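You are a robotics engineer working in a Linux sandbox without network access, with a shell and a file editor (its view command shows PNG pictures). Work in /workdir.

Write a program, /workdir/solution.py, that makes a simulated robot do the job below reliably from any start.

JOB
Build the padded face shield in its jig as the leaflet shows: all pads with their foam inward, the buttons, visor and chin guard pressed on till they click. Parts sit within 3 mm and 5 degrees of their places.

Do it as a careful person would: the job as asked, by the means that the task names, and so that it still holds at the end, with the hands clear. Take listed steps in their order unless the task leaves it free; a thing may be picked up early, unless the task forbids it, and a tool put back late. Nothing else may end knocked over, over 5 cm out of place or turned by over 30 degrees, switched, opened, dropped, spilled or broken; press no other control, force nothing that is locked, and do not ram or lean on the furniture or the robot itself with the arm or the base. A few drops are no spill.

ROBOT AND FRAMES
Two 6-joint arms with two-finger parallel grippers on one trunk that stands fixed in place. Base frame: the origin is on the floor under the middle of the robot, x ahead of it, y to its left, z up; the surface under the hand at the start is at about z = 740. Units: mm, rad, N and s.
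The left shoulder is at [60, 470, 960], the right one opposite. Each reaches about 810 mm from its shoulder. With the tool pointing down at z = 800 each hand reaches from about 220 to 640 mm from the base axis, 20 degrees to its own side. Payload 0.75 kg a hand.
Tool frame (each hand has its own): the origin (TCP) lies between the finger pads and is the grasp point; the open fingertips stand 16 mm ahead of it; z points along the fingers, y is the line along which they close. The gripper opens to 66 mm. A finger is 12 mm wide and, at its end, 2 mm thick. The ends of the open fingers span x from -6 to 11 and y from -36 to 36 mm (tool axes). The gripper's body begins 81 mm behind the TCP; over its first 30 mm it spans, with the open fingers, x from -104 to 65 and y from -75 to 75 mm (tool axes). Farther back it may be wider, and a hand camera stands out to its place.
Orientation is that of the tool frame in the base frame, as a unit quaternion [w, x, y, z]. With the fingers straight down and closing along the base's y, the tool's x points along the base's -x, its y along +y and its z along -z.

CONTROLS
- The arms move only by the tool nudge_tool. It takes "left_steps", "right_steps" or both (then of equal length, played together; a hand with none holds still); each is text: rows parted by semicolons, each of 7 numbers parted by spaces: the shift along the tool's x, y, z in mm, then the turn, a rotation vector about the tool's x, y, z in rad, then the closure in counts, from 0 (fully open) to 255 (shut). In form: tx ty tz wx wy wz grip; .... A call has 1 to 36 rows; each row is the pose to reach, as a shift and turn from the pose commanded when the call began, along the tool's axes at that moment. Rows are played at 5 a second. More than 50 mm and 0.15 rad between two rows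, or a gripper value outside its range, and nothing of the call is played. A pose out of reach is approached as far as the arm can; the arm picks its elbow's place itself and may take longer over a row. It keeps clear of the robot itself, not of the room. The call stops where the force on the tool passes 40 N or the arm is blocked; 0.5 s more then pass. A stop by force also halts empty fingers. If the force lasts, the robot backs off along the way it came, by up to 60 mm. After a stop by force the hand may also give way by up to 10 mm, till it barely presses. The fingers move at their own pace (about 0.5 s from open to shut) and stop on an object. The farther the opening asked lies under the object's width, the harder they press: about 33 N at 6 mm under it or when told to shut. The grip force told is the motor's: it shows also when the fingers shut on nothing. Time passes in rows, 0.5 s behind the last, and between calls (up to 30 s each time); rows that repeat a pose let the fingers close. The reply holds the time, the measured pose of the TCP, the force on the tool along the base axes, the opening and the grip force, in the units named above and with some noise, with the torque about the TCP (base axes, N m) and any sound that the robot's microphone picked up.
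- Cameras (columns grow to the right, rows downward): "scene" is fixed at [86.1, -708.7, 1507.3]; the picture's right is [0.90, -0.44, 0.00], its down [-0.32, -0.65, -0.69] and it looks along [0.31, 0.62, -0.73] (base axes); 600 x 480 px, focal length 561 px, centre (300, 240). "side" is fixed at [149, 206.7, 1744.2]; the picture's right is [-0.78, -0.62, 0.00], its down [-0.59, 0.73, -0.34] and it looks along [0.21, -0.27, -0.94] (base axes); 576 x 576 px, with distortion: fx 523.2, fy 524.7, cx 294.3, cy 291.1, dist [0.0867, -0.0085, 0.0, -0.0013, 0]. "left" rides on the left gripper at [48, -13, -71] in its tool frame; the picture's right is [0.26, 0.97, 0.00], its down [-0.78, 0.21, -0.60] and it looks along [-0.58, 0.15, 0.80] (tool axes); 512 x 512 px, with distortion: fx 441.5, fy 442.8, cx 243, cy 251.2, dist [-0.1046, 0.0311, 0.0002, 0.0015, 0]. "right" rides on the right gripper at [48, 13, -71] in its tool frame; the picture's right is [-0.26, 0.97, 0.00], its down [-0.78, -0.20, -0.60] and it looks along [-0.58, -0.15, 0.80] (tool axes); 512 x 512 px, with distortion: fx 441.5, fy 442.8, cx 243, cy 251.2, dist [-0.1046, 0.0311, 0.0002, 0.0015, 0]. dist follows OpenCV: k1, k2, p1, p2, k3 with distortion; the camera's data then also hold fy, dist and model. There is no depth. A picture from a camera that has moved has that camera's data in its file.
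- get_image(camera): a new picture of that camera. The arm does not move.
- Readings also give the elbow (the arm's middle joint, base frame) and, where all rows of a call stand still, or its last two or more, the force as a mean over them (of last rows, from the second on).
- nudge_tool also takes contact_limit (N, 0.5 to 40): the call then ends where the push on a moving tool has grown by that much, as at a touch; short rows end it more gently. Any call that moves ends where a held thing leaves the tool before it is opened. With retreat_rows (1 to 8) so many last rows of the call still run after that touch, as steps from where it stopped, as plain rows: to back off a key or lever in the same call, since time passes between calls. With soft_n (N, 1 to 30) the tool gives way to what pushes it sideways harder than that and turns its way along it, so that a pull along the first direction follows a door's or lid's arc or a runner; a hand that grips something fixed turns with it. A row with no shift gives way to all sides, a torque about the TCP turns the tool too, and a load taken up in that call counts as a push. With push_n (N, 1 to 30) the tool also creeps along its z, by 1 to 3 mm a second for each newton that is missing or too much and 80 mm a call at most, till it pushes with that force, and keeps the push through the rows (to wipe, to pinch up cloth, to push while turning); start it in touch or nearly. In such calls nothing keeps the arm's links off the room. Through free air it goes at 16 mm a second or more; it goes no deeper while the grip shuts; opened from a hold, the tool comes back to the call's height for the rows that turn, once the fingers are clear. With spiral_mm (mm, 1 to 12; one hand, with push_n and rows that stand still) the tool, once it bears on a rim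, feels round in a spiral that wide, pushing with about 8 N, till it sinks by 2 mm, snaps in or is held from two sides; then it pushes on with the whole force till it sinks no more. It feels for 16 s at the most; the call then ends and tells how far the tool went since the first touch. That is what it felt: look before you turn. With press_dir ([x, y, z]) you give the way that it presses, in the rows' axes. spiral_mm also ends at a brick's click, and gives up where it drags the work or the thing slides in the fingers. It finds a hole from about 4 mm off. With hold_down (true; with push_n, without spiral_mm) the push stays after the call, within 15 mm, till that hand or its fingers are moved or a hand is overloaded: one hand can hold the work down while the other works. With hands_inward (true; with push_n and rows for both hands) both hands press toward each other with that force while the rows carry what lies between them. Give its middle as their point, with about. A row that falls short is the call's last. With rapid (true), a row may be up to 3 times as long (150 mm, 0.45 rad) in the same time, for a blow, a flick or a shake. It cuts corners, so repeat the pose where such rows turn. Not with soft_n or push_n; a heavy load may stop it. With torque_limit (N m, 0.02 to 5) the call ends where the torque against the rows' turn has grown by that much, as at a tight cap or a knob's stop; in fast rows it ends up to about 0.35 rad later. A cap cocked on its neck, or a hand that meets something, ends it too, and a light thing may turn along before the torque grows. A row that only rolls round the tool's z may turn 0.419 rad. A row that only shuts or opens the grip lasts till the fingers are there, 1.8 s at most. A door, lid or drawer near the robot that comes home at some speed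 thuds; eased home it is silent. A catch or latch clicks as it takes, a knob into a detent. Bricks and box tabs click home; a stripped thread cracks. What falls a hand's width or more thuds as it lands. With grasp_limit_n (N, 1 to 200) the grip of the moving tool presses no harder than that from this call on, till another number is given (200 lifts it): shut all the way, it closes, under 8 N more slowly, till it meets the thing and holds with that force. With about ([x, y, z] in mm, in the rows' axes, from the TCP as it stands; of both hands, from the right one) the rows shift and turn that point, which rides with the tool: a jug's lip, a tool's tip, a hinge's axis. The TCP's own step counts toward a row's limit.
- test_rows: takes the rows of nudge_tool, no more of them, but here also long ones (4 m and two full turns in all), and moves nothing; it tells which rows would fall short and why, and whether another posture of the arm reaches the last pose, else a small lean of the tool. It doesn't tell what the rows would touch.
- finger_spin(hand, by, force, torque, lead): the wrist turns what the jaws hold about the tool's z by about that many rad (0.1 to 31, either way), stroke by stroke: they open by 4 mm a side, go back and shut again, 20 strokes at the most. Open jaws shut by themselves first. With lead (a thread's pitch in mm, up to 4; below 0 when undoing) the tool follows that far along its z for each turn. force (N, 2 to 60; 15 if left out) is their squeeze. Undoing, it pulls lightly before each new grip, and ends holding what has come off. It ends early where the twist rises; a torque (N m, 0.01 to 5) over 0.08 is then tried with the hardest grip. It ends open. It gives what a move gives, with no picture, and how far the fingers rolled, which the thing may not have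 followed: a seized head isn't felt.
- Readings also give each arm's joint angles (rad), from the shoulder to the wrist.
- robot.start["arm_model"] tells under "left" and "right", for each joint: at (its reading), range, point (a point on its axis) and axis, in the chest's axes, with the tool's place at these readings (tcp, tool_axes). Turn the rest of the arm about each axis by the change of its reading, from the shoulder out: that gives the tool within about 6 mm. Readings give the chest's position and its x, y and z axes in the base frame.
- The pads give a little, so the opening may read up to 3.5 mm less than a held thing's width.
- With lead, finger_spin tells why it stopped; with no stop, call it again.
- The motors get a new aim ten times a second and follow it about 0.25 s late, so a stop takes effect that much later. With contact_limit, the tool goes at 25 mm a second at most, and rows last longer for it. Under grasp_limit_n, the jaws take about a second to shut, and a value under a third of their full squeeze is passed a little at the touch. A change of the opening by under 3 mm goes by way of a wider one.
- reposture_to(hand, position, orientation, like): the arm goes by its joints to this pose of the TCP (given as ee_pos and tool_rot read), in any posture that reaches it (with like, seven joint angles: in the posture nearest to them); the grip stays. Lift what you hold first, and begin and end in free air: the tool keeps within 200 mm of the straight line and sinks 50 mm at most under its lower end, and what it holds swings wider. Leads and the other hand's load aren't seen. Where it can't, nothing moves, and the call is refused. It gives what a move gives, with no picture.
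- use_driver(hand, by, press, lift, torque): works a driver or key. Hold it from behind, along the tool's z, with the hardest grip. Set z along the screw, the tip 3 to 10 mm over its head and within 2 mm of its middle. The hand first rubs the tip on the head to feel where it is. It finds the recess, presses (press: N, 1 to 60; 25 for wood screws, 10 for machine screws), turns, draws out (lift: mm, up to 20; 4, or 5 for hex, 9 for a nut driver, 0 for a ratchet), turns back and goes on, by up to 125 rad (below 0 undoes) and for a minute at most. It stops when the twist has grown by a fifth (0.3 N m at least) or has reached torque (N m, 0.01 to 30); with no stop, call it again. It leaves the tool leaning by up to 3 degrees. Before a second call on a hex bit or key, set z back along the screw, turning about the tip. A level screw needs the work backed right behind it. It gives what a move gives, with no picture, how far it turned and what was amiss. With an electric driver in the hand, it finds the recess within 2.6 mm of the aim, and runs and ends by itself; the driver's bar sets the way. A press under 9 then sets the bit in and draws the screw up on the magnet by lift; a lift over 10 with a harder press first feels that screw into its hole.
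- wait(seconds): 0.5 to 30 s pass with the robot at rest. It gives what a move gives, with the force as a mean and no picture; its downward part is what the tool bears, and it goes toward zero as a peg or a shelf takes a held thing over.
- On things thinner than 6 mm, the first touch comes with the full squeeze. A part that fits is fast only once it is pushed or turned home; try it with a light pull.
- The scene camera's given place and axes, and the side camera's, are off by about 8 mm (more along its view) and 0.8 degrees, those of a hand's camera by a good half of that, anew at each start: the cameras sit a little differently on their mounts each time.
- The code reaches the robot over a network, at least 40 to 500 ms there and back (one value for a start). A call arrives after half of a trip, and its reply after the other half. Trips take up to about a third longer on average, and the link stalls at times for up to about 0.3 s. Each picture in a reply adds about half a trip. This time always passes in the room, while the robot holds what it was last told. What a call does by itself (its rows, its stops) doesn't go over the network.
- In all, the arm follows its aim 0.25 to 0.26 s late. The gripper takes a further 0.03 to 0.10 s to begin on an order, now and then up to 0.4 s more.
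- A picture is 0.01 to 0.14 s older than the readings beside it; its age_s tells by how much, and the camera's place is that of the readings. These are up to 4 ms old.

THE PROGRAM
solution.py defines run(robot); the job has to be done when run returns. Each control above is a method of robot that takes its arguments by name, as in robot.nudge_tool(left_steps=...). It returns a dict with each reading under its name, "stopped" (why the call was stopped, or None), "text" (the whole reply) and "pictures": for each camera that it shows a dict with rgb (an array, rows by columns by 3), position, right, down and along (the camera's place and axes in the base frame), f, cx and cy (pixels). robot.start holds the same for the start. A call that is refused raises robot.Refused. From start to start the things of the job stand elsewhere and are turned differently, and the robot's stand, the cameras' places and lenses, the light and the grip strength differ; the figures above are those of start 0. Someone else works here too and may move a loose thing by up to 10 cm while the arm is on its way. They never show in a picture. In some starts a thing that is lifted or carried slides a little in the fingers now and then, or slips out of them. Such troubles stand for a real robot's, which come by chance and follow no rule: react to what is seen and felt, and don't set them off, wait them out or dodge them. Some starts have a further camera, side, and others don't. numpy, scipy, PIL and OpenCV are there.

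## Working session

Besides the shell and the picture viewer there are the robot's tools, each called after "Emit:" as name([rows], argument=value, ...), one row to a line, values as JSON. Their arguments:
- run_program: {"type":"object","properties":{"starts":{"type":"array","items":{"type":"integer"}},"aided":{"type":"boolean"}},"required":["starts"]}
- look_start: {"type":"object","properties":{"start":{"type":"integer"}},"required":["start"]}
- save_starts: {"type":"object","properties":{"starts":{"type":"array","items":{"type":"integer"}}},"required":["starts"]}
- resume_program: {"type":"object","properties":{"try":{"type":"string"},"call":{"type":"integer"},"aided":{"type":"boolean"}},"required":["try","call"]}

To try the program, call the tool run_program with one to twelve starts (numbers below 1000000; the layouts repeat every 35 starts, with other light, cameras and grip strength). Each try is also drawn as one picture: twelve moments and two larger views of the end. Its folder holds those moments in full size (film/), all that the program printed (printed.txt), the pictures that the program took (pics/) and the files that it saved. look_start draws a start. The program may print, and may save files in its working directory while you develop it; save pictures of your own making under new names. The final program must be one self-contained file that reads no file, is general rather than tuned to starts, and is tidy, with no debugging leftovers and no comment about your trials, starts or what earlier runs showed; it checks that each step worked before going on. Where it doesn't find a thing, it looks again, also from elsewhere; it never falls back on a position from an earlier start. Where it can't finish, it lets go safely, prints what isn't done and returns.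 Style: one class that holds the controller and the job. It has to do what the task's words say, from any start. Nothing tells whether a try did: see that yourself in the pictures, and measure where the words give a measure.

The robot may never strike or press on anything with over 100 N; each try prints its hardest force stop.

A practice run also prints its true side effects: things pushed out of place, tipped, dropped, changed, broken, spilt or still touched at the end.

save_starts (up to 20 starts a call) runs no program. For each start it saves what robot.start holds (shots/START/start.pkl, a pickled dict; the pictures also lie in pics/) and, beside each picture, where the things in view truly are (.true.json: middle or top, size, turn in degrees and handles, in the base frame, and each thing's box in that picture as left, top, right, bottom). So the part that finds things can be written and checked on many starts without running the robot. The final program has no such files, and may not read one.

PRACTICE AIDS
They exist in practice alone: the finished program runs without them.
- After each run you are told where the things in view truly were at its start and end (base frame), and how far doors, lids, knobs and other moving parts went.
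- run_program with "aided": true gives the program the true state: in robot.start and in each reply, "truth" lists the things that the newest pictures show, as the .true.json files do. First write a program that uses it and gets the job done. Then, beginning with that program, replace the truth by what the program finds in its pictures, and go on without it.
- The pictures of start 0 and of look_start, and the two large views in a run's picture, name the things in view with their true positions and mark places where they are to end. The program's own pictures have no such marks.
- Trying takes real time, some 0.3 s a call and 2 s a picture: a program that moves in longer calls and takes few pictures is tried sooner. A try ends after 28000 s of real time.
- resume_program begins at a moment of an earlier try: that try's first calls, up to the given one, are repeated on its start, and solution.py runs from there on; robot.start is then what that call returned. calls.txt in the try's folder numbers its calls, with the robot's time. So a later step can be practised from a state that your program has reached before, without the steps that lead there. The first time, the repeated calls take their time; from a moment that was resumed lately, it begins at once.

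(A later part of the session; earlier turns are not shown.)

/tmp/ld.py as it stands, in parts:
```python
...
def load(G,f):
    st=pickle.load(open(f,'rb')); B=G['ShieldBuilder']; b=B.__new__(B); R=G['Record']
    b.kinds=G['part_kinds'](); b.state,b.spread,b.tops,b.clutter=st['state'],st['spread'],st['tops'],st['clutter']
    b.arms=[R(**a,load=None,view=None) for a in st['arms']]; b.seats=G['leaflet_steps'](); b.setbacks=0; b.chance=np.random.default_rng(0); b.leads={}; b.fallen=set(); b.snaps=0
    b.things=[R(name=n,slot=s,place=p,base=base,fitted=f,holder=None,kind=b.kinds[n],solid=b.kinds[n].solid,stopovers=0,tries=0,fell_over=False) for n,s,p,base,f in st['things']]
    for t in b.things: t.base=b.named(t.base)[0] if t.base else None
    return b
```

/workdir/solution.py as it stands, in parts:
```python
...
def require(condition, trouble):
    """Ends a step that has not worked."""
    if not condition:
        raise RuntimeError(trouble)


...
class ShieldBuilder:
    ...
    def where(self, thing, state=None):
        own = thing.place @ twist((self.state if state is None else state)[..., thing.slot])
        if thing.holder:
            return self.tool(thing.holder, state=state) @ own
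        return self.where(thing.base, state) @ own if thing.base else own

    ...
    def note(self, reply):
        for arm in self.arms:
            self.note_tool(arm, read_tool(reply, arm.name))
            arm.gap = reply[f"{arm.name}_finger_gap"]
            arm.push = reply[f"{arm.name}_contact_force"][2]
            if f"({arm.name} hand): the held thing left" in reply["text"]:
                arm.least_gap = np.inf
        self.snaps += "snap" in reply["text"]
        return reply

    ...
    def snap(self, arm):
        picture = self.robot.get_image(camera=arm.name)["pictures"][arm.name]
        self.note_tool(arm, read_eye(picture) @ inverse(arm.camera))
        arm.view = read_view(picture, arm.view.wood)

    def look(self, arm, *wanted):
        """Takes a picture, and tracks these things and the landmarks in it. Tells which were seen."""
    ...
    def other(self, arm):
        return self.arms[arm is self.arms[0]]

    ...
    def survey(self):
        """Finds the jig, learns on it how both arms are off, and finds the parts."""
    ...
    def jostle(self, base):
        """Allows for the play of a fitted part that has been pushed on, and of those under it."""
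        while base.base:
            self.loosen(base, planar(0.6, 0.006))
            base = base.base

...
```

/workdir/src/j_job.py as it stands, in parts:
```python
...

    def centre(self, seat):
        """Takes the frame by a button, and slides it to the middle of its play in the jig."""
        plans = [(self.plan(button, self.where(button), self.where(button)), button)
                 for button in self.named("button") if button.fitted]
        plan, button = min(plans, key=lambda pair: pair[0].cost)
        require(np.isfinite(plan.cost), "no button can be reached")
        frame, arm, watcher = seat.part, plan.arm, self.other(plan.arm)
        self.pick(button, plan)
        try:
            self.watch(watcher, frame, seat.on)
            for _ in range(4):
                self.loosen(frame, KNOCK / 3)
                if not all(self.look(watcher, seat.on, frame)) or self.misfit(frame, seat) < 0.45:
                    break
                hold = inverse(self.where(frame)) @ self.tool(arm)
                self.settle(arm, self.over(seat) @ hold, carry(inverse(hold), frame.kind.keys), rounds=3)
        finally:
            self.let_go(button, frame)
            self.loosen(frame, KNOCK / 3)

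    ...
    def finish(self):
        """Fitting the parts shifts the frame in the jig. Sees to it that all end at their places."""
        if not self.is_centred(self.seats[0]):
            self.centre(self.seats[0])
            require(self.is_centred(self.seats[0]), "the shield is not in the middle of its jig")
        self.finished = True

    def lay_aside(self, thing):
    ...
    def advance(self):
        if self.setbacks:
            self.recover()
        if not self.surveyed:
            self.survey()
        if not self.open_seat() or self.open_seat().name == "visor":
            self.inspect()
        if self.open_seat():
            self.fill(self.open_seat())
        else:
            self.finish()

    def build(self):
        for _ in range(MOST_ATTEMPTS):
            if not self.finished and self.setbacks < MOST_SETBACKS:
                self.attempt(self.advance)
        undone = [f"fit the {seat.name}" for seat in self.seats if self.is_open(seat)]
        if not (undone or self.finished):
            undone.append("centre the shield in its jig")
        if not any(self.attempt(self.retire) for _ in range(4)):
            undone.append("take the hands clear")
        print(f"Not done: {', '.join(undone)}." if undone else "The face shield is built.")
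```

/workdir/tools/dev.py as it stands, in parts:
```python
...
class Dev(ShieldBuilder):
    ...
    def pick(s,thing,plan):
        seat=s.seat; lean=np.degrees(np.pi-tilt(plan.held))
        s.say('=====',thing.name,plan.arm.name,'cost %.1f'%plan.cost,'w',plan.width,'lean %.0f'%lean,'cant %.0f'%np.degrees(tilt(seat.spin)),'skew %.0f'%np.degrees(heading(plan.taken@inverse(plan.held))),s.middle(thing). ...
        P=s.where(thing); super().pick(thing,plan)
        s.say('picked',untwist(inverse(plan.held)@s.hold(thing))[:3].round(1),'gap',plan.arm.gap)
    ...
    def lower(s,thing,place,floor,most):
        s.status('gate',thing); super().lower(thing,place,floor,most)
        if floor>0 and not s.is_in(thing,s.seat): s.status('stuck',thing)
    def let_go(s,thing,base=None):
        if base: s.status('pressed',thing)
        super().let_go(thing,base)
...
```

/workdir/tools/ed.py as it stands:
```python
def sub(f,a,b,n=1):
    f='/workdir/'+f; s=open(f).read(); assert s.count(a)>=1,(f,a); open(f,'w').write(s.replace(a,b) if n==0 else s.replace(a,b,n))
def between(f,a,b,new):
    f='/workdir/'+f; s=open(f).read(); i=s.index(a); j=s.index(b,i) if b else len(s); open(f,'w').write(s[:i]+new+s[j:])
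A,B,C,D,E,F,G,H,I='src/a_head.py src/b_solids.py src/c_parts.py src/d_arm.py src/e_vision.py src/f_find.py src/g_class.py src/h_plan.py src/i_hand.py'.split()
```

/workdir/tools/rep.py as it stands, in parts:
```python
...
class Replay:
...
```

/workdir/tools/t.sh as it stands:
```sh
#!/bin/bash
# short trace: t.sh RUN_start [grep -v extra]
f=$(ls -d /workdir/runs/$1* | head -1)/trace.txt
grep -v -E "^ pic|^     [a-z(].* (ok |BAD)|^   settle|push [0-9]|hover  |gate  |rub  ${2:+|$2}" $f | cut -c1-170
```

```bash
cd /workdir; grep -l "pop" runs/*/trace.txt 2>/dev/null; grep -h "heard" runs/0[3-4]*/trace.txt | sed 's/.*heard/heard/' | sort | uniq -c; grep -n "pop" runs/*/trace.txt | cut -c1-160 | head; sed -n '/#874/,/#897 INSPECT/p' runs/048_start203/trace.txt | grep -v "^ pic" | cut -c1-170 | tail -40
```

```text
runs/033_start102/trace.txt
runs/048_start203/trace.txt
      1 heard: pop']
      1 heard: snap', 'stopped in row 15 (right hand): the force on the tool passed its limit at 40 N (the readings are from after the stop); the commanded pose is now the measured one']
    313 heard: snap']
      1 heard: snap, pop']
runs/033_start102/trace.txt:1175:   #682 nudge_tool None ['heard: pop']
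runs/048_start203/trace.txt:1437:   #893 nudge_tool None ['heard: snap, pop']
     frame ok  share 0.90 n 150 surprise 1.5 [ 0.2 -0.1 -0. ] [-0.  -0.   0.1]
     strap ok  share 1.00 n 13 surprise 0.5 [-0.   0.1  0.1] [ 0.  0. -0.]
     visor ok  share 0.97 n 100 surprise 2.8 [0.2 1.6 0.7] [ 0.1 -0.1  0.3]
     chin guard ok  share 0.81 n 108 surprise 10.1 [-1.1 -0.3  1.4] [ 1.9 -0.4 -0. ]
     jig ok  share 0.92 n 200 surprise 4.0 [-0.5 -0.7  0.2] [-0.1  0.1 -0. ]
     frame ok  share 0.94 n 181 surprise 3.8 [-0.  -0.3 -0.2] [0.1 0.1 0.1]
     strap ok  share 0.99 n 95 surprise 1.1 [-0.1  0.1  0.1] [ 0.  0. -0.]
      hover    #881 (0.4 -0.3 29.0 | 0.5 -0.2 yaw -0.5) doubt 0.33 sdz 0.4 F [16.1  9.4  1. ] gap 6.7
      push 0   #882 (-0.5 0.5 15.3 | 0.1 0.7 yaw -0.0) doubt 0.39 sdz 0.5 F [-8.7 -4.9  0.6] gap 6.7
   settle 1 calls, left 0.76 [-0.4   0.46 -1.51]
      push 0   #883 (0.1 0.5 12.9 | 0.0 0.6 yaw 0.1) doubt 0.40 sdz 0.5 F [-3.7 -1.8  3.2] gap 6.7
   settle 1 calls, left 0.62 [0.13 0.41 1.52]
     visor ok  share 0.80 n 28 surprise 1.4 [-0.2 -0.2 -0.1] [ 0.  -0.   0.1]
     chin guard ok  share 0.71 n 22 surprise 1.3 [0.1 0.1 0.1] [-0.   0.1 -0.1]
     jig ok  share 0.88 n 125 surprise 0.4 [ 0.1 -0.1 -0.2] [-0. -0. -0.]
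     frame ok  share 0.87 n 142 surprise 0.8 [ 0.1 -0.1 -0.1] [-0. -0.  0.]
     visor ok  share 1.00 n 79 surprise 1.1 [ 0.2 -0.  -0.1] [-0.1 -0.  -0. ]
     chin guard ok  share 0.88 n 105 surprise 6.1 [0.5 0.1 0.1] [0.2 0.1 0.1]
     jig ok  share 0.91 n 192 surprise 2.0 [-0.2 -0.   0.1] [-0.   0.  -0.1]
     frame ok  share 0.94 n 204 surprise 1.4 [-0.1 -0.1 -0.1] [0.1 0.  0. ]
     strap ok  share 0.98 n 93 surprise 0.5 [-0.   0.1  0.1] [ 0.  0. -0.]
      push 0   #886 (-0.2 0.7 10.7 | 0.1 1.1 yaw 0.2) doubt 0.28 sdz 0.4 F [-10.2  -4.5   0.1] gap 6.7
      push 0   #887 (-1.0 0.2 10.4 | -0.0 1.3 yaw 0.4) doubt 0.30 sdz 0.4 F [-4.2 -2.7 -3.4] gap 6.7
      push 0   #888 (-1.4 0.1 10.5 | -0.1 1.4 yaw 0.4) doubt 0.31 sdz 0.4 F [-10.1  -6.4  -4.5] gap 6.7
      push 0   #889 (-1.3 0.2 10.8 | 0.0 1.3 yaw 0.4) doubt 0.32 sdz 0.4 F [-11.   -5.4  -3.7] gap 6.7
      push 0   #890 (-0.5 0.2 11.2 | 0.0 1.2 yaw 0.3) doubt 0.33 sdz 0.4 F [6.8 4.6 1. ] gap 6.7
   settle 5 calls, left 0.82 [-0.46  0.13  1.57]
      gate     #890 (-0.5 0.2 11.2 | 0.0 1.2 yaw 0.3) doubt 0.33 sdz 0.4 F [6.8 4.6 1. ] gap 6.7
      push 0   #891 (0.1 -0.3 10.9 | -0.0 1.2 yaw -0.1) doubt 0.36 sdz 0.4 F [-0.4 -1.2  2.4] gap 6.7
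      push 3   #892 (-0.8 -0.8 6.1 | -0.3 1.6 yaw -0.1) doubt 0.38 sdz 0.4 F [2.  0.8 4.9] gap 6.7
   #893 nudge_tool None ['heard: snap, pop']
      push 0   #893 (0.1 -0.9 2.5 | 0.3 0.6 yaw -0.2) doubt 0.52 sdz 0.5 F [20.3 11.4 -0.3] gap 6.7
      pressed  #893 (0.1 -0.9 2.5 | 0.3 0.6 yaw -0.2) doubt 0.52 sdz 0.5 F [20.3 11.4 -0.3] gap 6.7
      push 1   #894 (-0.5 -1.3 2.1 | 0.3 0.8 yaw -0.2) doubt 0.53 sdz 0.5 F [-1.8  0.7 -1.9] gap 6.7
     visor ok  share 0.98 n 80 surprise 5.5 [-1.6 -0.2  0.7] [-0.  -0.1 -0.4]
     chin guard ok  share 0.91 n 137 surprise 1.9 [ 0.3  1.2 -1.1] [0.3 0.5 0.1]
     jig ok  share 0.90 n 200 surprise 1.1 [ 0.1  0.3 -0.2] [ 0.1 -0.1 -0. ]
     frame ok  share 0.86 n 205 surprise 6.2 [-0.8 -0.5 -0.2] [0.1 0.  0.2]
     strap ok  share 0.99 n 97 surprise 1.0 [ 0.   0.1 -0.1] [-0.  -0.1 -0. ]
   #897 INSPECT
```

View /workdir/runs/048_start203/film.png

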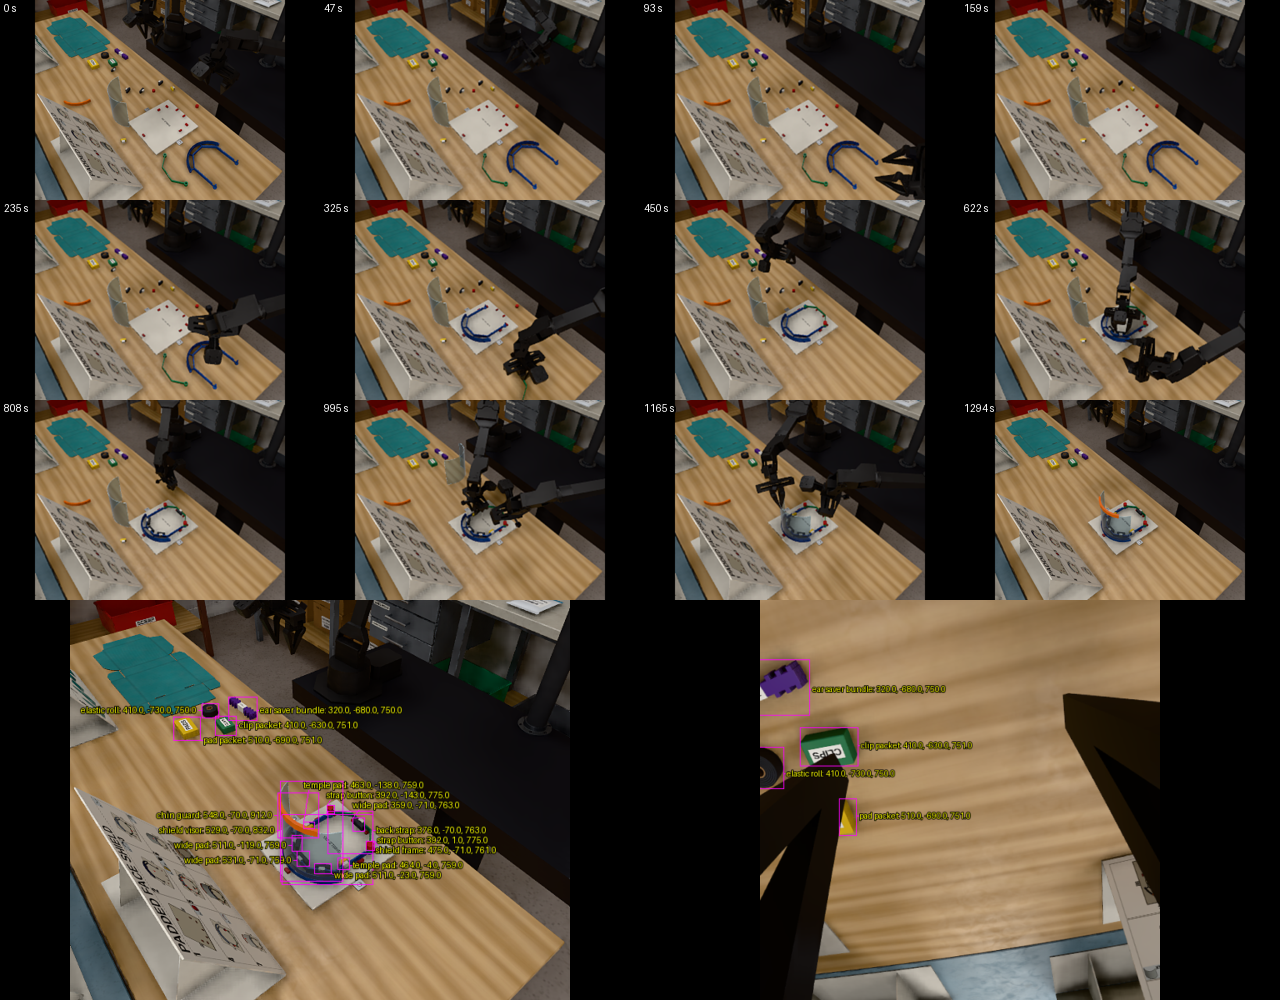

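```bash
cd /workdir; sed -n 1150,1200p runs/033_start102/trace.txt | grep -v "^ pic" | grep -v " ok  share" | cut -c1-170; tools/t.sh 033_start102 | tail -25; ls runs/033_start102 | head -20; python3 - <<'E'
import pickle
for r,n in (('033_start102',682),('048_start203',893)):
    d=pickle.load(open(f'runs/{r}/log.pkl','rb'))
    k,a,o=d['log'][n-1]; print(o['text'][:900]); print()
E
```

```text
   settle 3 calls, left 0.79 [ 0.1  -0.72  1.12]
      push 0   #672 (-0.3 -1.0 12.1 | 0.2 -0.1 yaw -0.0) doubt 0.31 sdz 0.2 F [-0.3  0.2  0.9] gap 6.7
      push 0   #673 (-0.3 -0.9 12.1 | 0.2 -0.1 yaw -0.0) doubt 0.32 sdz 0.2 F [0.9 1.  0.4] gap 6.7
      push 0   #674 (-0.4 -0.9 12.1 | 0.2 -0.1 yaw -0.0) doubt 0.32 sdz 0.3 F [0.2 0.2 0.1] gap 6.7
      push 0   #675 (-0.0 -0.8 9.4 | 0.4 -0.3 yaw -0.0) doubt 0.39 sdz 0.3 F [ 3.6  3.7 -1.9] gap 6.7
      push 0   #676 (0.2 -0.3 8.3 | 0.7 -0.4 yaw -0.2) doubt 0.44 sdz 0.4 F [11.3 12.   1.2] gap 6.7
   settle 5 calls, left 0.69 [ 0.27 -0.23 -1.82]
      gate     #676 (0.2 -0.3 8.3 | 0.7 -0.4 yaw -0.2) doubt 0.44 sdz 0.4 F [11.3 12.   1.2] gap 6.7
      push 0   #677 (0.1 -0.2 6.7 | 0.8 -0.4 yaw -0.2) doubt 0.47 sdz 0.4 F [-4.  -4.1  1.3] gap 6.7
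      push 0   #678 (0.0 -0.3 4.3 | 0.7 -0.4 yaw -0.2) doubt 0.48 sdz 0.4 F [1.9 2.3 5. ] gap 6.7
      push 0   #679 (-0.2 -0.2 3.5 | 0.7 -0.5 yaw -0.2) doubt 0.50 sdz 0.4 F [9.7 9.8 1. ] gap 6.7
      gate     #679 (-0.2 -0.2 3.5 | 0.7 -0.5 yaw -0.2) doubt 0.50 sdz 0.4 F [9.7 9.8 1. ] gap 6.7
      gate     #679 (-0.2 -0.2 3.5 | 0.7 -0.5 yaw -0.2) doubt 0.50 sdz 0.4 F [9.7 9.8 1. ] gap 6.7
      push 0   #680 (-0.2 -0.3 1.7 | 0.2 -0.3 yaw -0.1) doubt 0.53 sdz 0.5 F [-11.2 -11.2   0.6] gap 6.7
   #681 nudge_tool None ['heard: snap']
      push 0   #681 (0.4 0.1 1.4 | 0.3 -0.5 yaw -0.1) doubt 0.54 sdz 0.5 F [2.2 2.2 5.6] gap 6.7
      pressed  #681 (0.4 0.1 1.4 | 0.3 -0.5 yaw -0.1) doubt 0.54 sdz 0.5 F [2.2 2.2 5.6] gap 6.7
   #682 nudge_tool None ['heard: pop']
      push 1   #682 (-0.5 0.1 0.4 | 0.2 -0.4 yaw -0.0) doubt 0.55 sdz 0.5 F [-1.  -1.9 -1.6] gap 6.7
The face shield is built.
   #506 picked [ 0.3 -0.  -1.3] gap 17.4
      lineup   #508 (-82.6 -224.0 22.2 | 0.4 -0.3 yaw -61.7) doubt 0.82 sdz 0.9 F [ 0.5  0.4 -7.9] gap 17.4
      pressed  #526 (-0.9 -0.4 -0.5 | -0.2 0.7 yaw -0.1) doubt 0.44 sdz 0.4 F [ 1.9 -2.5 -2.3] gap 17.4
      end2     #531 (-0.6 0.1 0.5 | -1.1 0.4 yaw 0.0) doubt 0.26 sdz 0.2
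   #534 ===== temple pad right cost 2.5 w 18.0 lean 14 cant 0 skew 0 [ 349. -179.]
   #546 picked [1.4 0.  0. ] gap 17.4
      lineup   #548 (-72.2 -186.7 22.9 | 0.7 -1.7 yaw -7.6) doubt 0.84 sdz 0.9 F [ 1.7  1.5 -7.6] gap 17.1
      pressed  #570 (-0.4 0.1 -0.2 | 1.0 0.5 yaw 0.0) doubt 0.59 sdz 0.6 F [1.1 0.1 0.2] gap 17.1
   #575 refind temple pad left True (1.6 0.1 6.8 | 2.3 1.2 yaw -1.7)
      end2     #575 (0.3 1.1 0.5 | 1.7 1.6 yaw -1.1) doubt 2.04 sdz 1.4
   #578 stopover 4.5 visor [ 330. -119.]
   #578 ===== visor right cost 1.8 w 1.5 lean 21 cant 0 skew -0 [ 600. -210.]
   #589 picked [-0.7 -0.  -1.2] gap 0.9
   #605 ===== visor left cost 2.6 w 1.5 lean 28 cant 0 skew 0 [ 310. -128.]
   #616 picked [ 0.7 -0.   0.2] gap 0.6
      lineup   #618 (-186.8 -196.5 19.1 | 0.3 -1.5 yaw 27.1) doubt 1.02 sdz 0.6 F [ 1.1 -2.1 -8.1] gap 0.6
   #641 nudge_tool None ['heard: snap']
      pressed  #641 (1.9 -1.2 0.7 | -0.5 -0.5 yaw 0.3) doubt 0.81 sdz 0.6 F [-4.4  3.3  5.3] gap 0.6
   #648 ===== chin guard right cost 4.4 w 7.7 lean 35 cant 0 skew -0 [ 423. -270.]
   #658 picked [ 1.2 -0.   0.1] gap 6.7
      lineup   #660 (-105.4 -356.0 -136.4 | -0.3 1.4 yaw -139.0) doubt 1.83 sdz 2.1 F [ 8.1  8.9 -7.8] gap 6.7
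   #681 nudge_tool None ['heard: snap']
      pressed  #681 (0.4 0.1 1.4 | 0.3 -0.5 yaw -0.1) doubt 0.54 sdz 0.5 F [2.2 2.2 5.6] gap 6.7
   #682 nudge_tool None ['heard: pop']
The face shield is built.
calls.txt
film
film.png
log.pkl
o001_r.jpg
o002_l.jpg
o003_l.jpg
o004_l.jpg
o005_l.jpg
o006_r.jpg
o007_r.jpg
o008_r.jpg
o009_r.jpg
o010_r.jpg
o011_r.jpg
o012_l.jpg
o013_r.jpg
o014_l.jpg
o015_l.jpg
o016_l.jpg
time_s: 1111.3
left_ee_pos: [451.6, 141.9, 1031.7]
left_tool_rot: [0.193, 0.861, 0.378, 0.281]
left_contact_force: [-2.1, 2.1, 1.1]
left_torque: [0.01, 0.13, 0.05]
left_finger_gap: 66.1
left_grip_force: 0.1
left_joint angles: [0.853, 0.173, 0.0, 1.602, -0.548, 0.864, -1.208]
left_elbow: [132.1, 387.2, 1245.1]
right_ee_pos: [494.8, 20.2, 916.1]
right_tool_rot: [0.253, -0.447, 0.849, 0.128]
right_contact_force: [-1.0, -1.9, -1.6]
right_torque: [0.47, -0.28, -0.05]
right_finger_gap: 6.7
right_grip_force: 32.9
right_joint angles: [0.824, 0.771, 0.0, 0.967, 0.096, 0.836, -0.19]
right_elbow: [231.0, -285.0, 1134.1]
right joints allow a turn about the tool's z of: [3.142, -2.793]
chest position: [0.1, 0.0, 960.0]
chest axes: [[1.0, 0.0, 0.0], [0.0, 1.0, 0.0], [0.0, 0.0, 1.0]]
heard: pop

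time_s: 1257.0
left_ee_pos: [537.3, -10.6, 986.5]
left_tool_rot: [0.353, 0.818, -0.254, 0.377]
left_contact_force: [-5.1, 2.8, 2.8]
left_torque: [0.11, 0.04, -0.2]
left_finger_gap: 65.9
left_grip_force: 0.2
left_joint angles: [0.698, 0.62, 0.0, 1.255, 1.005, 0.375, 2.449]
left_elbow: [231.0, 327.1, 1170.2]
right_ee_pos: [552.2, -113.7, 928.1]
right_tool_rot: [-0.147, 0.799, 0.546, 0.203]
right_contact_force: [20.3, 11.4, -0.3]
right_torque: [-0.22, 0.15, 0.03]
right_finger_gap: 6.7
right_grip_force: 33.1
right_joint angles: [0.524, 0.681, 0.0, 1.068, 0.375, 1.025, 2.328]
right_elbow: [262.9, -352.9, 1156.2]
right joints allow a turn about the tool's z of: [0.698, -5.236]
chest position: [-0.1, -0.0, 959.9]
chest axes: [[1.0, 0.0, 0.0], [0.0, 1.0, 0.0], [0.0, 0.0, 1.0]]
heard: snap, pop
```

```bash
cd /workdir; grep -n "snaps" src/*.py; grep -n "snap" tools/dev.py | head; python3 - <<'E'
s=open('/workdir/runs/048_start203/solution.py').read()
a='''self.snaps += "snap" in reply["text"]'''
assert s.count(a)==1
open('/workdir/solution.py','w').write(s.replace(a,'''self.snaps += reply["text"].count("snap") - reply["text"].count("pop")'''))
E
python3 - <<'E'
import pickle,glob,re,collections
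c=collections.Counter()
for f in glob.glob('/workdir/runs/04[0-8]*/log.pkl'):
    for k,a,o in pickle.load(open(f,'rb'))['log']:
        t=o.get('text','') if isinstance(o,dict) else ''
        for l in t.split('\n'):
            if 'pop' in l or 'snap' in l or 'heard' in l: c[l[:80]]+=1
print(c)
E
```

```text
src/c_parts.py:165:    Snap: the most force that a part which snaps on may be given.
src/g_class.py:72:        self.snaps, self.setbacks, self.chance = 0, 0, np.random.default_rng(0)
src/g_class.py:196:        self.snaps += "snap" in reply["text"]
src/i_hand.py:87:        arm, push, snaps = thing.holder, 0, self.snaps
src/i_hand.py:88:        while push <= most and self.snaps == snaps and (before := self.height(thing, place)) > floor:
src/i_hand.py:149:        arm, snaps = thing.holder, self.snaps
src/i_hand.py:161:            if self.snaps == snaps and self.height(thing, self.over(seat)) < seat.gate - 3:
src/i_hand.py:163:            if self.snaps > snaps or self.is_in(thing, seat):
src/i_hand.py:186:        arm, snaps = thing.holder, self.snaps
src/i_hand.py:192:            if self.snaps == snaps:
src/i_hand.py:195:            if self.snaps == snaps and (self.has_dropped(arm) or not self.is_in(thing, seat)):
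src/i_hand.py:199:        return self.snaps > snaps
90:    def snap(s,arm):
91:        s.flush(); super().snap(arm); s.np+=1
Counter({'heard: snap': 162, 'heard: snap, pop': 1})
```

Emit:
run_program(starts=[203], aided=false)

```text
start 203: the program ran to its end; ended at 1172 s after 872 calls; force stops 0; side effects: none; picture: runs/049_start203/film.png
truly, at the start (base frame, mm): shield frame middle [430.0, 192.0, 753.0], turned -174.0 degrees; back strap middle [580.0, 134.0, 747.0], turned 85.0 degrees; wide pad middle [439.0, -566.0, 749.0], turned 17.0 degrees; wide pad middle [294.0, -308.0, 749.0], turned -165.0 degrees; wide pad middle [410.0, -314.0, 749.0], turned 25.0 degrees; wide pad middle [469.0, -367.0, 749.0], turned -151.0 degrees; temple pad middle [657.0, -100.0, 749.0], turned -28.0 degrees; temple pad middle [270.0, -227.0, 749.0], turned 78.0 degrees; strap button middle [360.0, -280.0, 746.0], turned -57.0 degrees; strap button middle [256.0, -56.0, 746.0], turned 162.0 degrees; shield visor middle [590.0, -251.0, 820.0], turned -110.0 degrees; chin guard middle [721.0, -443.0, 747.0], turned -32.0 degrees
truly, at the end (base frame, mm): shield frame middle [476.0, -70.0, 761.0], turned -90.0 degrees; back strap middle [377.0, -70.0, 763.0], turned -90.0 degrees; wide pad middle [360.0, -70.0, 763.0], turned 90.0 degrees; wide pad middle [513.0, -23.0, 759.0], turned -45.0 degrees; wide pad middle [532.0, -70.0, 759.0], turned -90.0 degrees; wide pad middle [512.0, -118.0, 759.0], turned -135.0 degrees; temple pad middle [464.0, -137.0, 759.0], turned 180.0 degrees; temple pad middle [465.0, -3.0, 759.0], turned 0.0 degrees; strap button middle [393.0, -142.0, 775.0], turned -47.0 degrees; strap button middle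 [393.0, 2.0, 775.0], turned -128.0 degrees; shield visor middle [530.0, -70.0, 831.0], turned -91.0 degrees; chin guard middle [550.0, -70.0, 911.0], turned -91.0 degrees; clip packet middle [410.0, -630.0, 751.0], turned -95.0 degrees; ear saver bundle middle [320.0, -680.0, 750.0], turned -86.0 degrees; elastic roll middle [410.0, -730.0, 750.0], turned -90.0 degrees; pad packet middle [510.0, -690.0, 751.0], turned -95.0 degrees
calls 872 pics 173 cpu 198 setbacks 0 stuck 1 The face shield is built.
```

```bash
cd /workdir; grep -c pop runs/049_start203/trace.txt; cat tools/x11.py; sed -n 1,60p tools/dev.py; sed -n '/^def run/,$p' tools/dev.py; sed -n 891,896p runs/048_start203/calls.txt
```

```text
0
import sys,traceback
def run(robot):
    out=sys.stdout; sys.stdout=open('trace.txt','w',buffering=1); t0=time.process_time(); b=None
    try:
        b=Dev(robot); b.verbose=1; b.build()
    except Exception: traceback.print_exc(file=sys.stdout)
    finally:
        sys.stdout.close(); sys.stdout=out
        if b: b.save()
    L=open('trace.txt').read().split('\n')
    print('calls',b.robot.n,'pics',b.np,'cpu %.0f'%(time.process_time()-t0),'setbacks',sum(l.startswith('Setback') for l in L),'stuck',sum(' stuck ' in l for l in L),L[-2][:150])
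import pickle,time
np.set_printoptions(linewidth=220,suppress=True,precision=2)
NAMES={'shield frame':('frame',90,(-14.45,0)),'back strap':('strap',90,(16,0)),'strap button':('button',0,(0,0)),'wide pad':('wide pad',180,(0,-5)),'temple pad':('temple pad',180,(0,-5)),'shield visor':('visor',90,(31.7,0)),'chin guard':('chin guard',90,(11.5,0))}
def from_truth(t):
    n,a,(x,y)=NAMES[t['name']]; c=t['centre']
    return n,flat(c[0],c[1],c[2]-t['size'][2]/2,np.radians(t['yaw']+a))@shift(x,y,0)
def show(P): 
    return '(%.1f %.1f %.1f | %.1f %.1f yaw %.1f)'%(*P[:3,3],*np.degrees([np.arcsin(P[2,1]),-np.arcsin(P[2,0]),heading(P)]))
LAST=[0,0]; fit0=fit
def fit(view,body,expected,spread,others,*a):
    LAST[:]=expected,spread; f=fit0(view,body,expected,spread,others,*a)
    if f: f.line=LINE[0]
    return f
LINE=[0]; outline0=outline
def outline(*a):
    LINE[0]=outline0(*a); return LINE[0]
class Tap:
    """robot wrapper that logs"""
    def __init__(s,r): s.r=r; s.start=r.start; s.Refused=r.Refused; s.log=[]; s.n=0; s.truth={}
    def __getattr__(s,k):
        f=getattr(s.r,k)
        def g(**kw):
            o=f(**kw); s.n+=1; s.last=o
            s.log.append((k,kw,{a:b for a,b in o.items() if a!='pictures'}))
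            extra=[l for l in o['text'].split('\n') if not l.startswith(('left','right','time_s','chest','stops so far'))]
            if k!='get_image' and (o['stopped'] or extra): print('   #%d'%s.n,k,o['stopped'],extra)
            return o
        return g
class Dev(ShieldBuilder):
    verbose=1
    def __init__(s,robot):
        s.steps=[]; s.np=0; s.marks=[]; s.pics=[]; s.fits=[]; tap=Tap(robot)
        if len(robot.start.get('pictures',{}))<3:
            rows=';'.join(['0 0 -30 0 0 0 %d'%150]+['0 0 -60 0 0 0 0']*3)
            st=dict(robot.nudge_tool(left_steps=rows,right_steps=rows)); st=dict(robot.wait(seconds=1)); st['pictures']={}; T={}
            for h in ('left','right','scene'):
                r=robot.get_image(camera=h); st['pictures'][h]=r['pictures'][h]; T.update({(t['name'],tuple(t['centre'])):t for t in r.get('truth',[])})
            st['truth']=list(T.values()); tap.start=st; s.np=3; s.pics=[None]*3
        super().__init__(tap)
    def seed(s,jig):
        s.jig=s.new_thing('jig',jig,planar(4,0.01)); s.seats=leaflet_steps()
        for t in s.robot.start['truth']:
            if t['name'] in NAMES:
                n,P=from_truth(t); s.new_thing(n,P,planar(2,0.03))
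        for seat in s.seats:
            seat.done=False
            if not s.named(seat.base): continue
            seat.on=s.named(seat.base)[0]
            for t in s.named(seat.name):
                if norm(t.place[:3,3]-(s.where(seat.on)@seat.place)[:3,3])<12 and not t.base:
                    s.anchor(t,seat.place,base=seat.on); s.loosen(t,planar(0.7,0.01)); t.fitted=seat.done=True
        for t in s.things:
            if not t.base: t.place[2,3]=TABLE
        print('seeded',[(t.name,t.fitted) for t in s.things])
    def say(s,*a): print('   #%d'%s.robot.n,*a)
    def status(s,tag,thing,seat=None):
        seat=seat or s.seat
        if not (seat and hasattr(seat,'on') and thing in s.things): return
        a=thing.holder; sp=s.relation(thing,seat.on)[1]
        F=[o for k,kw,o in s.robot.log[-4:] if k!='get_image']
891 1255.2 s nudge_tool
892 1256.0 s nudge_tool
893 1257.0 s nudge_tool
894 1257.8 s nudge_tool
895 1259.0 s nudge_tool
896 1260.2 s nudge_tool
```

```bash
cd /workdir; python3 - <<'E'
exec(open('/workdir/tools/ed.py').read())
J='src/j_job.py'
sub(G,'''        self.snaps += "snap" in reply["text"]
        return reply
''','''        return self.listen(reply)

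    def listen(self, reply):
        """Counts the snaps that hold: one that comes undone is heard as a pop."""
        self.snaps += reply["text"].count("snap") - reply["text"].count("pop")
        return reply
''')
sub(G,'''picture = self.robot.get_image(camera=arm.name)["pictures"][arm.name]''','''picture = self.listen(self.robot.get_image(camera=arm.name))["pictures"][arm.name]''')
sub(I,'self.snaps == snaps','self.snaps <= snaps',0)
sub(J,'''    def centre(self, seat):
''','''    def has_popped(self):
        return self.snaps < sum(bool(seat.snap and seat.part) for seat in self.seats)

    def press_anew(self, seat):
        """Presses on a fitted part whose snap, or one under it, may have come undone."""
        thing = seat.part
        plan = self.plan(thing, self.where(thing), self.where(thing))
        require(np.isfinite(plan.cost), f"the {seat.name} cannot be reached")
        self.pick(thing, plan)
        try:
            self.lower(thing, self.where(thing), -4, seat.snap)
        finally:
            self.let_go(thing, seat.on)
            self.jostle(seat.on)
        self.look(self.other(plan.arm), seat.on, thing)

    def centre(self, seat):
''')
sub(J,'''        self.finished = True
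''','''        require(not self.has_popped(), "a snap has come undone")
        self.finished = True
''')
sub(J,'''            self.survey()
''','''            self.survey()
        for seat in reversed(self.seats):
            if seat.snap and seat.part and self.has_popped():
                self.press_anew(seat)
''')
sub(J,'''        if not (undone or self.finished):
''','''        if self.has_popped():
            undone.append("press on a part whose snap has come undone")
        if not (undone or self.finished):
''')
E
cat > tools/splice.py <<'E'
import sys,traceback
sys.path.insert(0,'/workdir/tools'); import rep
class Splice:
    def __init__(s,robot): s.real=robot; s.old=rep.Replay('/workdir/runs/'+SPLICE[0],10**9); s.start=s.old.start; s.Refused=robot.Refused; s.k=0
    def __getattr__(s,name):
        def call(**kw):
            s.k+=1
            o=dict(getattr(s.old if s.k<=SPLICE[1] else s.real,name)(**kw))
            if s.k in SPLICE[2]: o['text']=SPLICE[2][s.k](o['text'])
            return o
        return call
run0=run
def run(robot):
    flush=Dev.flush
    Dev.flush=lambda s: flush(s) if s.robot.n>SPLICE[1] else None
    run0(Splice(robot))
E
cat > /tmp/mksp.sh <<'E'
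#!/bin/bash
cd /workdir; cat src/[ab]*.py old/src_r048/c_parts.py src/[d-y]*.py tools/dev.py tools/x11.py tools/splice.py > solution.py; echo "SPLICE=$1" >> solution.py
E
chmod +x /tmp/mksp.sh; /tmp/mksp.sh "('048_start203',893,{})"; sed -n 85,135p tools/dev.py; python3 - <<'E'
import pickle
d=pickle.load(open('/workdir/runs/048_start203/log.pkl','rb'))
print([o['text'][-300:] for k,a,o in d['log'] if k=='get_image'][5])
E
```

```text
        n=s.np; ok=super().verify(arm,thing,seat); s.status('end%d'%(s.np-n),thing); return ok
    def refind(s,arm,thing,*a):
        P=s.where(thing); f=super().refind(arm,thing,*a); s.say('refind',thing.name,arm.name,f,show(inverse(P)@s.where(thing)) if f else ''); return f
    def forget(s,t): s.say('forget',t.name,s.middle(t)); super().forget(t)
    def new_thing(s,name,place,spread): s.say('new',name,show(place)); return super().new_thing(name,place,spread)
    def snap(s,arm):
        s.flush(); super().snap(arm); s.np+=1
        s.cur=arm.view; s.marks=[]; s.curname='o%03d_%s'%(s.np,arm.name[0])
        s.pics.append(dict(hand=arm.name,joints=[a.joints for a in s.arms],gaps=[a.gap for a in s.arms],n=s.robot.n))
        if s.verbose: print(' pic',s.curname,'#%d'%s.robot.n,show(s.tool(arm)),'gap',arm.gap)
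    cur=None
    def flush(s):
        if s.cur is None: return
        im=cv2.resize((255*(s.cur.rgb/255)**0.75).astype(np.uint8)[...,::-1],None,fx=2,fy=2,interpolation=cv2.INTER_CUBIC)
        for f in s.marks:
            for u in pixels(s.cur,f.line.xy): cv2.circle(im,tuple(((u+0.5)*2-0.5).round().astype(int).tolist()),1,(255,0,255) if f.good else (255,255,0),-1)
        cv2.imwrite(s.curname+'.jpg',im[::-1,::-1],[cv2.IMWRITE_JPEG_QUALITY,88]); s.cur=None
    def measure(s,arm,body,wp,others,*a,**kw):
        nm=lambda body:next((k for k,v in s.kinds.items() if v.solid is body),None) or ('hand' if body is HAND_SOLID else 'forearm' if body is FOREARM_SOLID else ('fingers',round(2*abs(body.middles[0,1])-33.85,1)))
        f=super().measure(arm,body,wp,others,*a,**kw); name=nm(body)
        if f:
            s.fits.append(dict(pic=s.np,name=name,expected=LAST[0],spread=LAST[1],others=[(nm(b),p) for b,p in others],after=inverse(s.eye(arm))@wp(s.state),eye=s.eye(arm),twist=f.twist,good=f.good,share=f.share,count=f.count,surprise=f.surprise))
            s.marks.append(f)
            if s.verbose: print('    ',name,'ok ' if f.good else 'BAD','share %.2f n %d surprise %.1f'%(f.share,f.count,f.surprise),f.twist[:3].round(1),np.degrees(f.twist[3:]).round(1))
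        return f
    def step(s,arm,change,push=0.0):
        q=arm.joints; a0=arm.aim; o=super().step(arm,change,push)
        if arm.load and s.verbose: s.status('push %d'%push,arm.load)
        s.steps.append((arm.name,q,change,arm.aim,arm.joints,push,a0,s.robot.n))
        return o
    def settle(s,arm,goal,keys,*a,**kw):
        n=s.robot.n; e=super().settle(arm,goal,keys,*a,**kw)
        if s.verbose: print('   settle %d calls, left %.2f'%(s.robot.n-n,e),(carry(s.tool(arm),keys)-carry(goal,keys)).mean(0))
        return e
    def save(s):
        s.flush(); pickle.dump(dict(start={k:v for k,v in s.robot.start.items() if k!='pictures'},log=s.robot.log,steps=s.steps,pics=s.pics,fits=s.fits,state=s.state),open('log.pkl','wb'))
    def view_pose(s,arm,target,dist,yaw,pitch):
        T=turn(2,yaw)@turn(1,np.pi+pitch); C=T@arm.camera
        T[:3,3]=np.array(target)-C[:3,3]-C[:3,2]*dist; return T
    def rel(s): return show(inverse(s.seats[0].place)@s.relation(s.seats[0].part,s.seats[0].on)[0])
    def is_centred(s,seat):
        s.seat=seat; ok=super().is_centred(seat); s.say('is_centred',ok,'misfit %.2f'%s.misfit(seat.part,seat),s.rel()); return ok
    incentre=False
    def centre(s,seat):
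        s.incentre=True
        try: super().centre(seat)
        finally: s.incentre=False
    def misfit(s,thing,seat):
        m=super().misfit(thing,seat)
        if s.incentre: s.say('  centring %.2f'%m,s.rel())
        return m
taken
```

Emit:
resume_program(try="048_start203", call=893, aided=false)

```text
start 203: the program ran to its end; ended at 1938 s after 501 calls; force stops 1, the hardest at 40 N; side effects: none; picture: runs/050_start203/film.png
truly, at the start (base frame, mm): shield frame middle [430.0, 192.0, 753.0], turned -174.0 degrees; back strap middle [580.0, 134.0, 747.0], turned 85.0 degrees; wide pad middle [439.0, -566.0, 749.0], turned 17.0 degrees; wide pad middle [294.0, -308.0, 749.0], turned -165.0 degrees; wide pad middle [410.0, -314.0, 749.0], turned 25.0 degrees; wide pad middle [469.0, -367.0, 749.0], turned -151.0 degrees; temple pad middle [657.0, -100.0, 749.0], turned -28.0 degrees; temple pad middle [270.0, -227.0, 749.0], turned 78.0 degrees; strap button middle [360.0, -280.0, 746.0], turned -57.0 degrees; strap button middle [256.0, -56.0, 746.0], turned 162.0 degrees; shield visor middle [590.0, -251.0, 820.0], turned -110.0 degrees; chin guard middle [721.0, -443.0, 747.0], turned -32.0 degrees
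truly, at the end (base frame, mm): shield frame middle [476.0, -69.0, 761.0], turned -90.0 degrees; back strap middle [376.0, -70.0, 763.0], turned -90.0 degrees; wide pad middle [512.0, -117.0, 759.0], turned -135.0 degrees; wide pad middle [512.0, -21.0, 759.0], turned -45.0 degrees; wide pad middle [532.0, -70.0, 759.0], turned -90.0 degrees; wide pad middle [360.0, -71.0, 763.0], turned 90.0 degrees; temple pad middle [464.0, -136.0, 759.0], turned -180.0 degrees; temple pad middle [465.0, -2.0, 759.0], turned 0.0 degrees; strap button middle [393.0, -141.0, 775.0], turned -40.0 degrees; strap button middle [393.0, 3.0, 775.0], turned -138.0 degrees; shield visor middle [640.0, -161.0, 820.0], turned -126.0 degrees; chin guard middle [655.0, -172.0, 900.0], turned -126.0 degrees; clip packet middle [410.0, -630.0, 751.0], turned -95.0 degrees; ear saver bundle middle [320.0, -680.0, 750.0], turned -86.0 degrees; elastic roll middle [410.0, -730.0, 750.0], turned -90.0 degrees
calls 1394 pics 311 cpu 358 setbacks 9 stuck 8 Not done: fit the chin guard.
```

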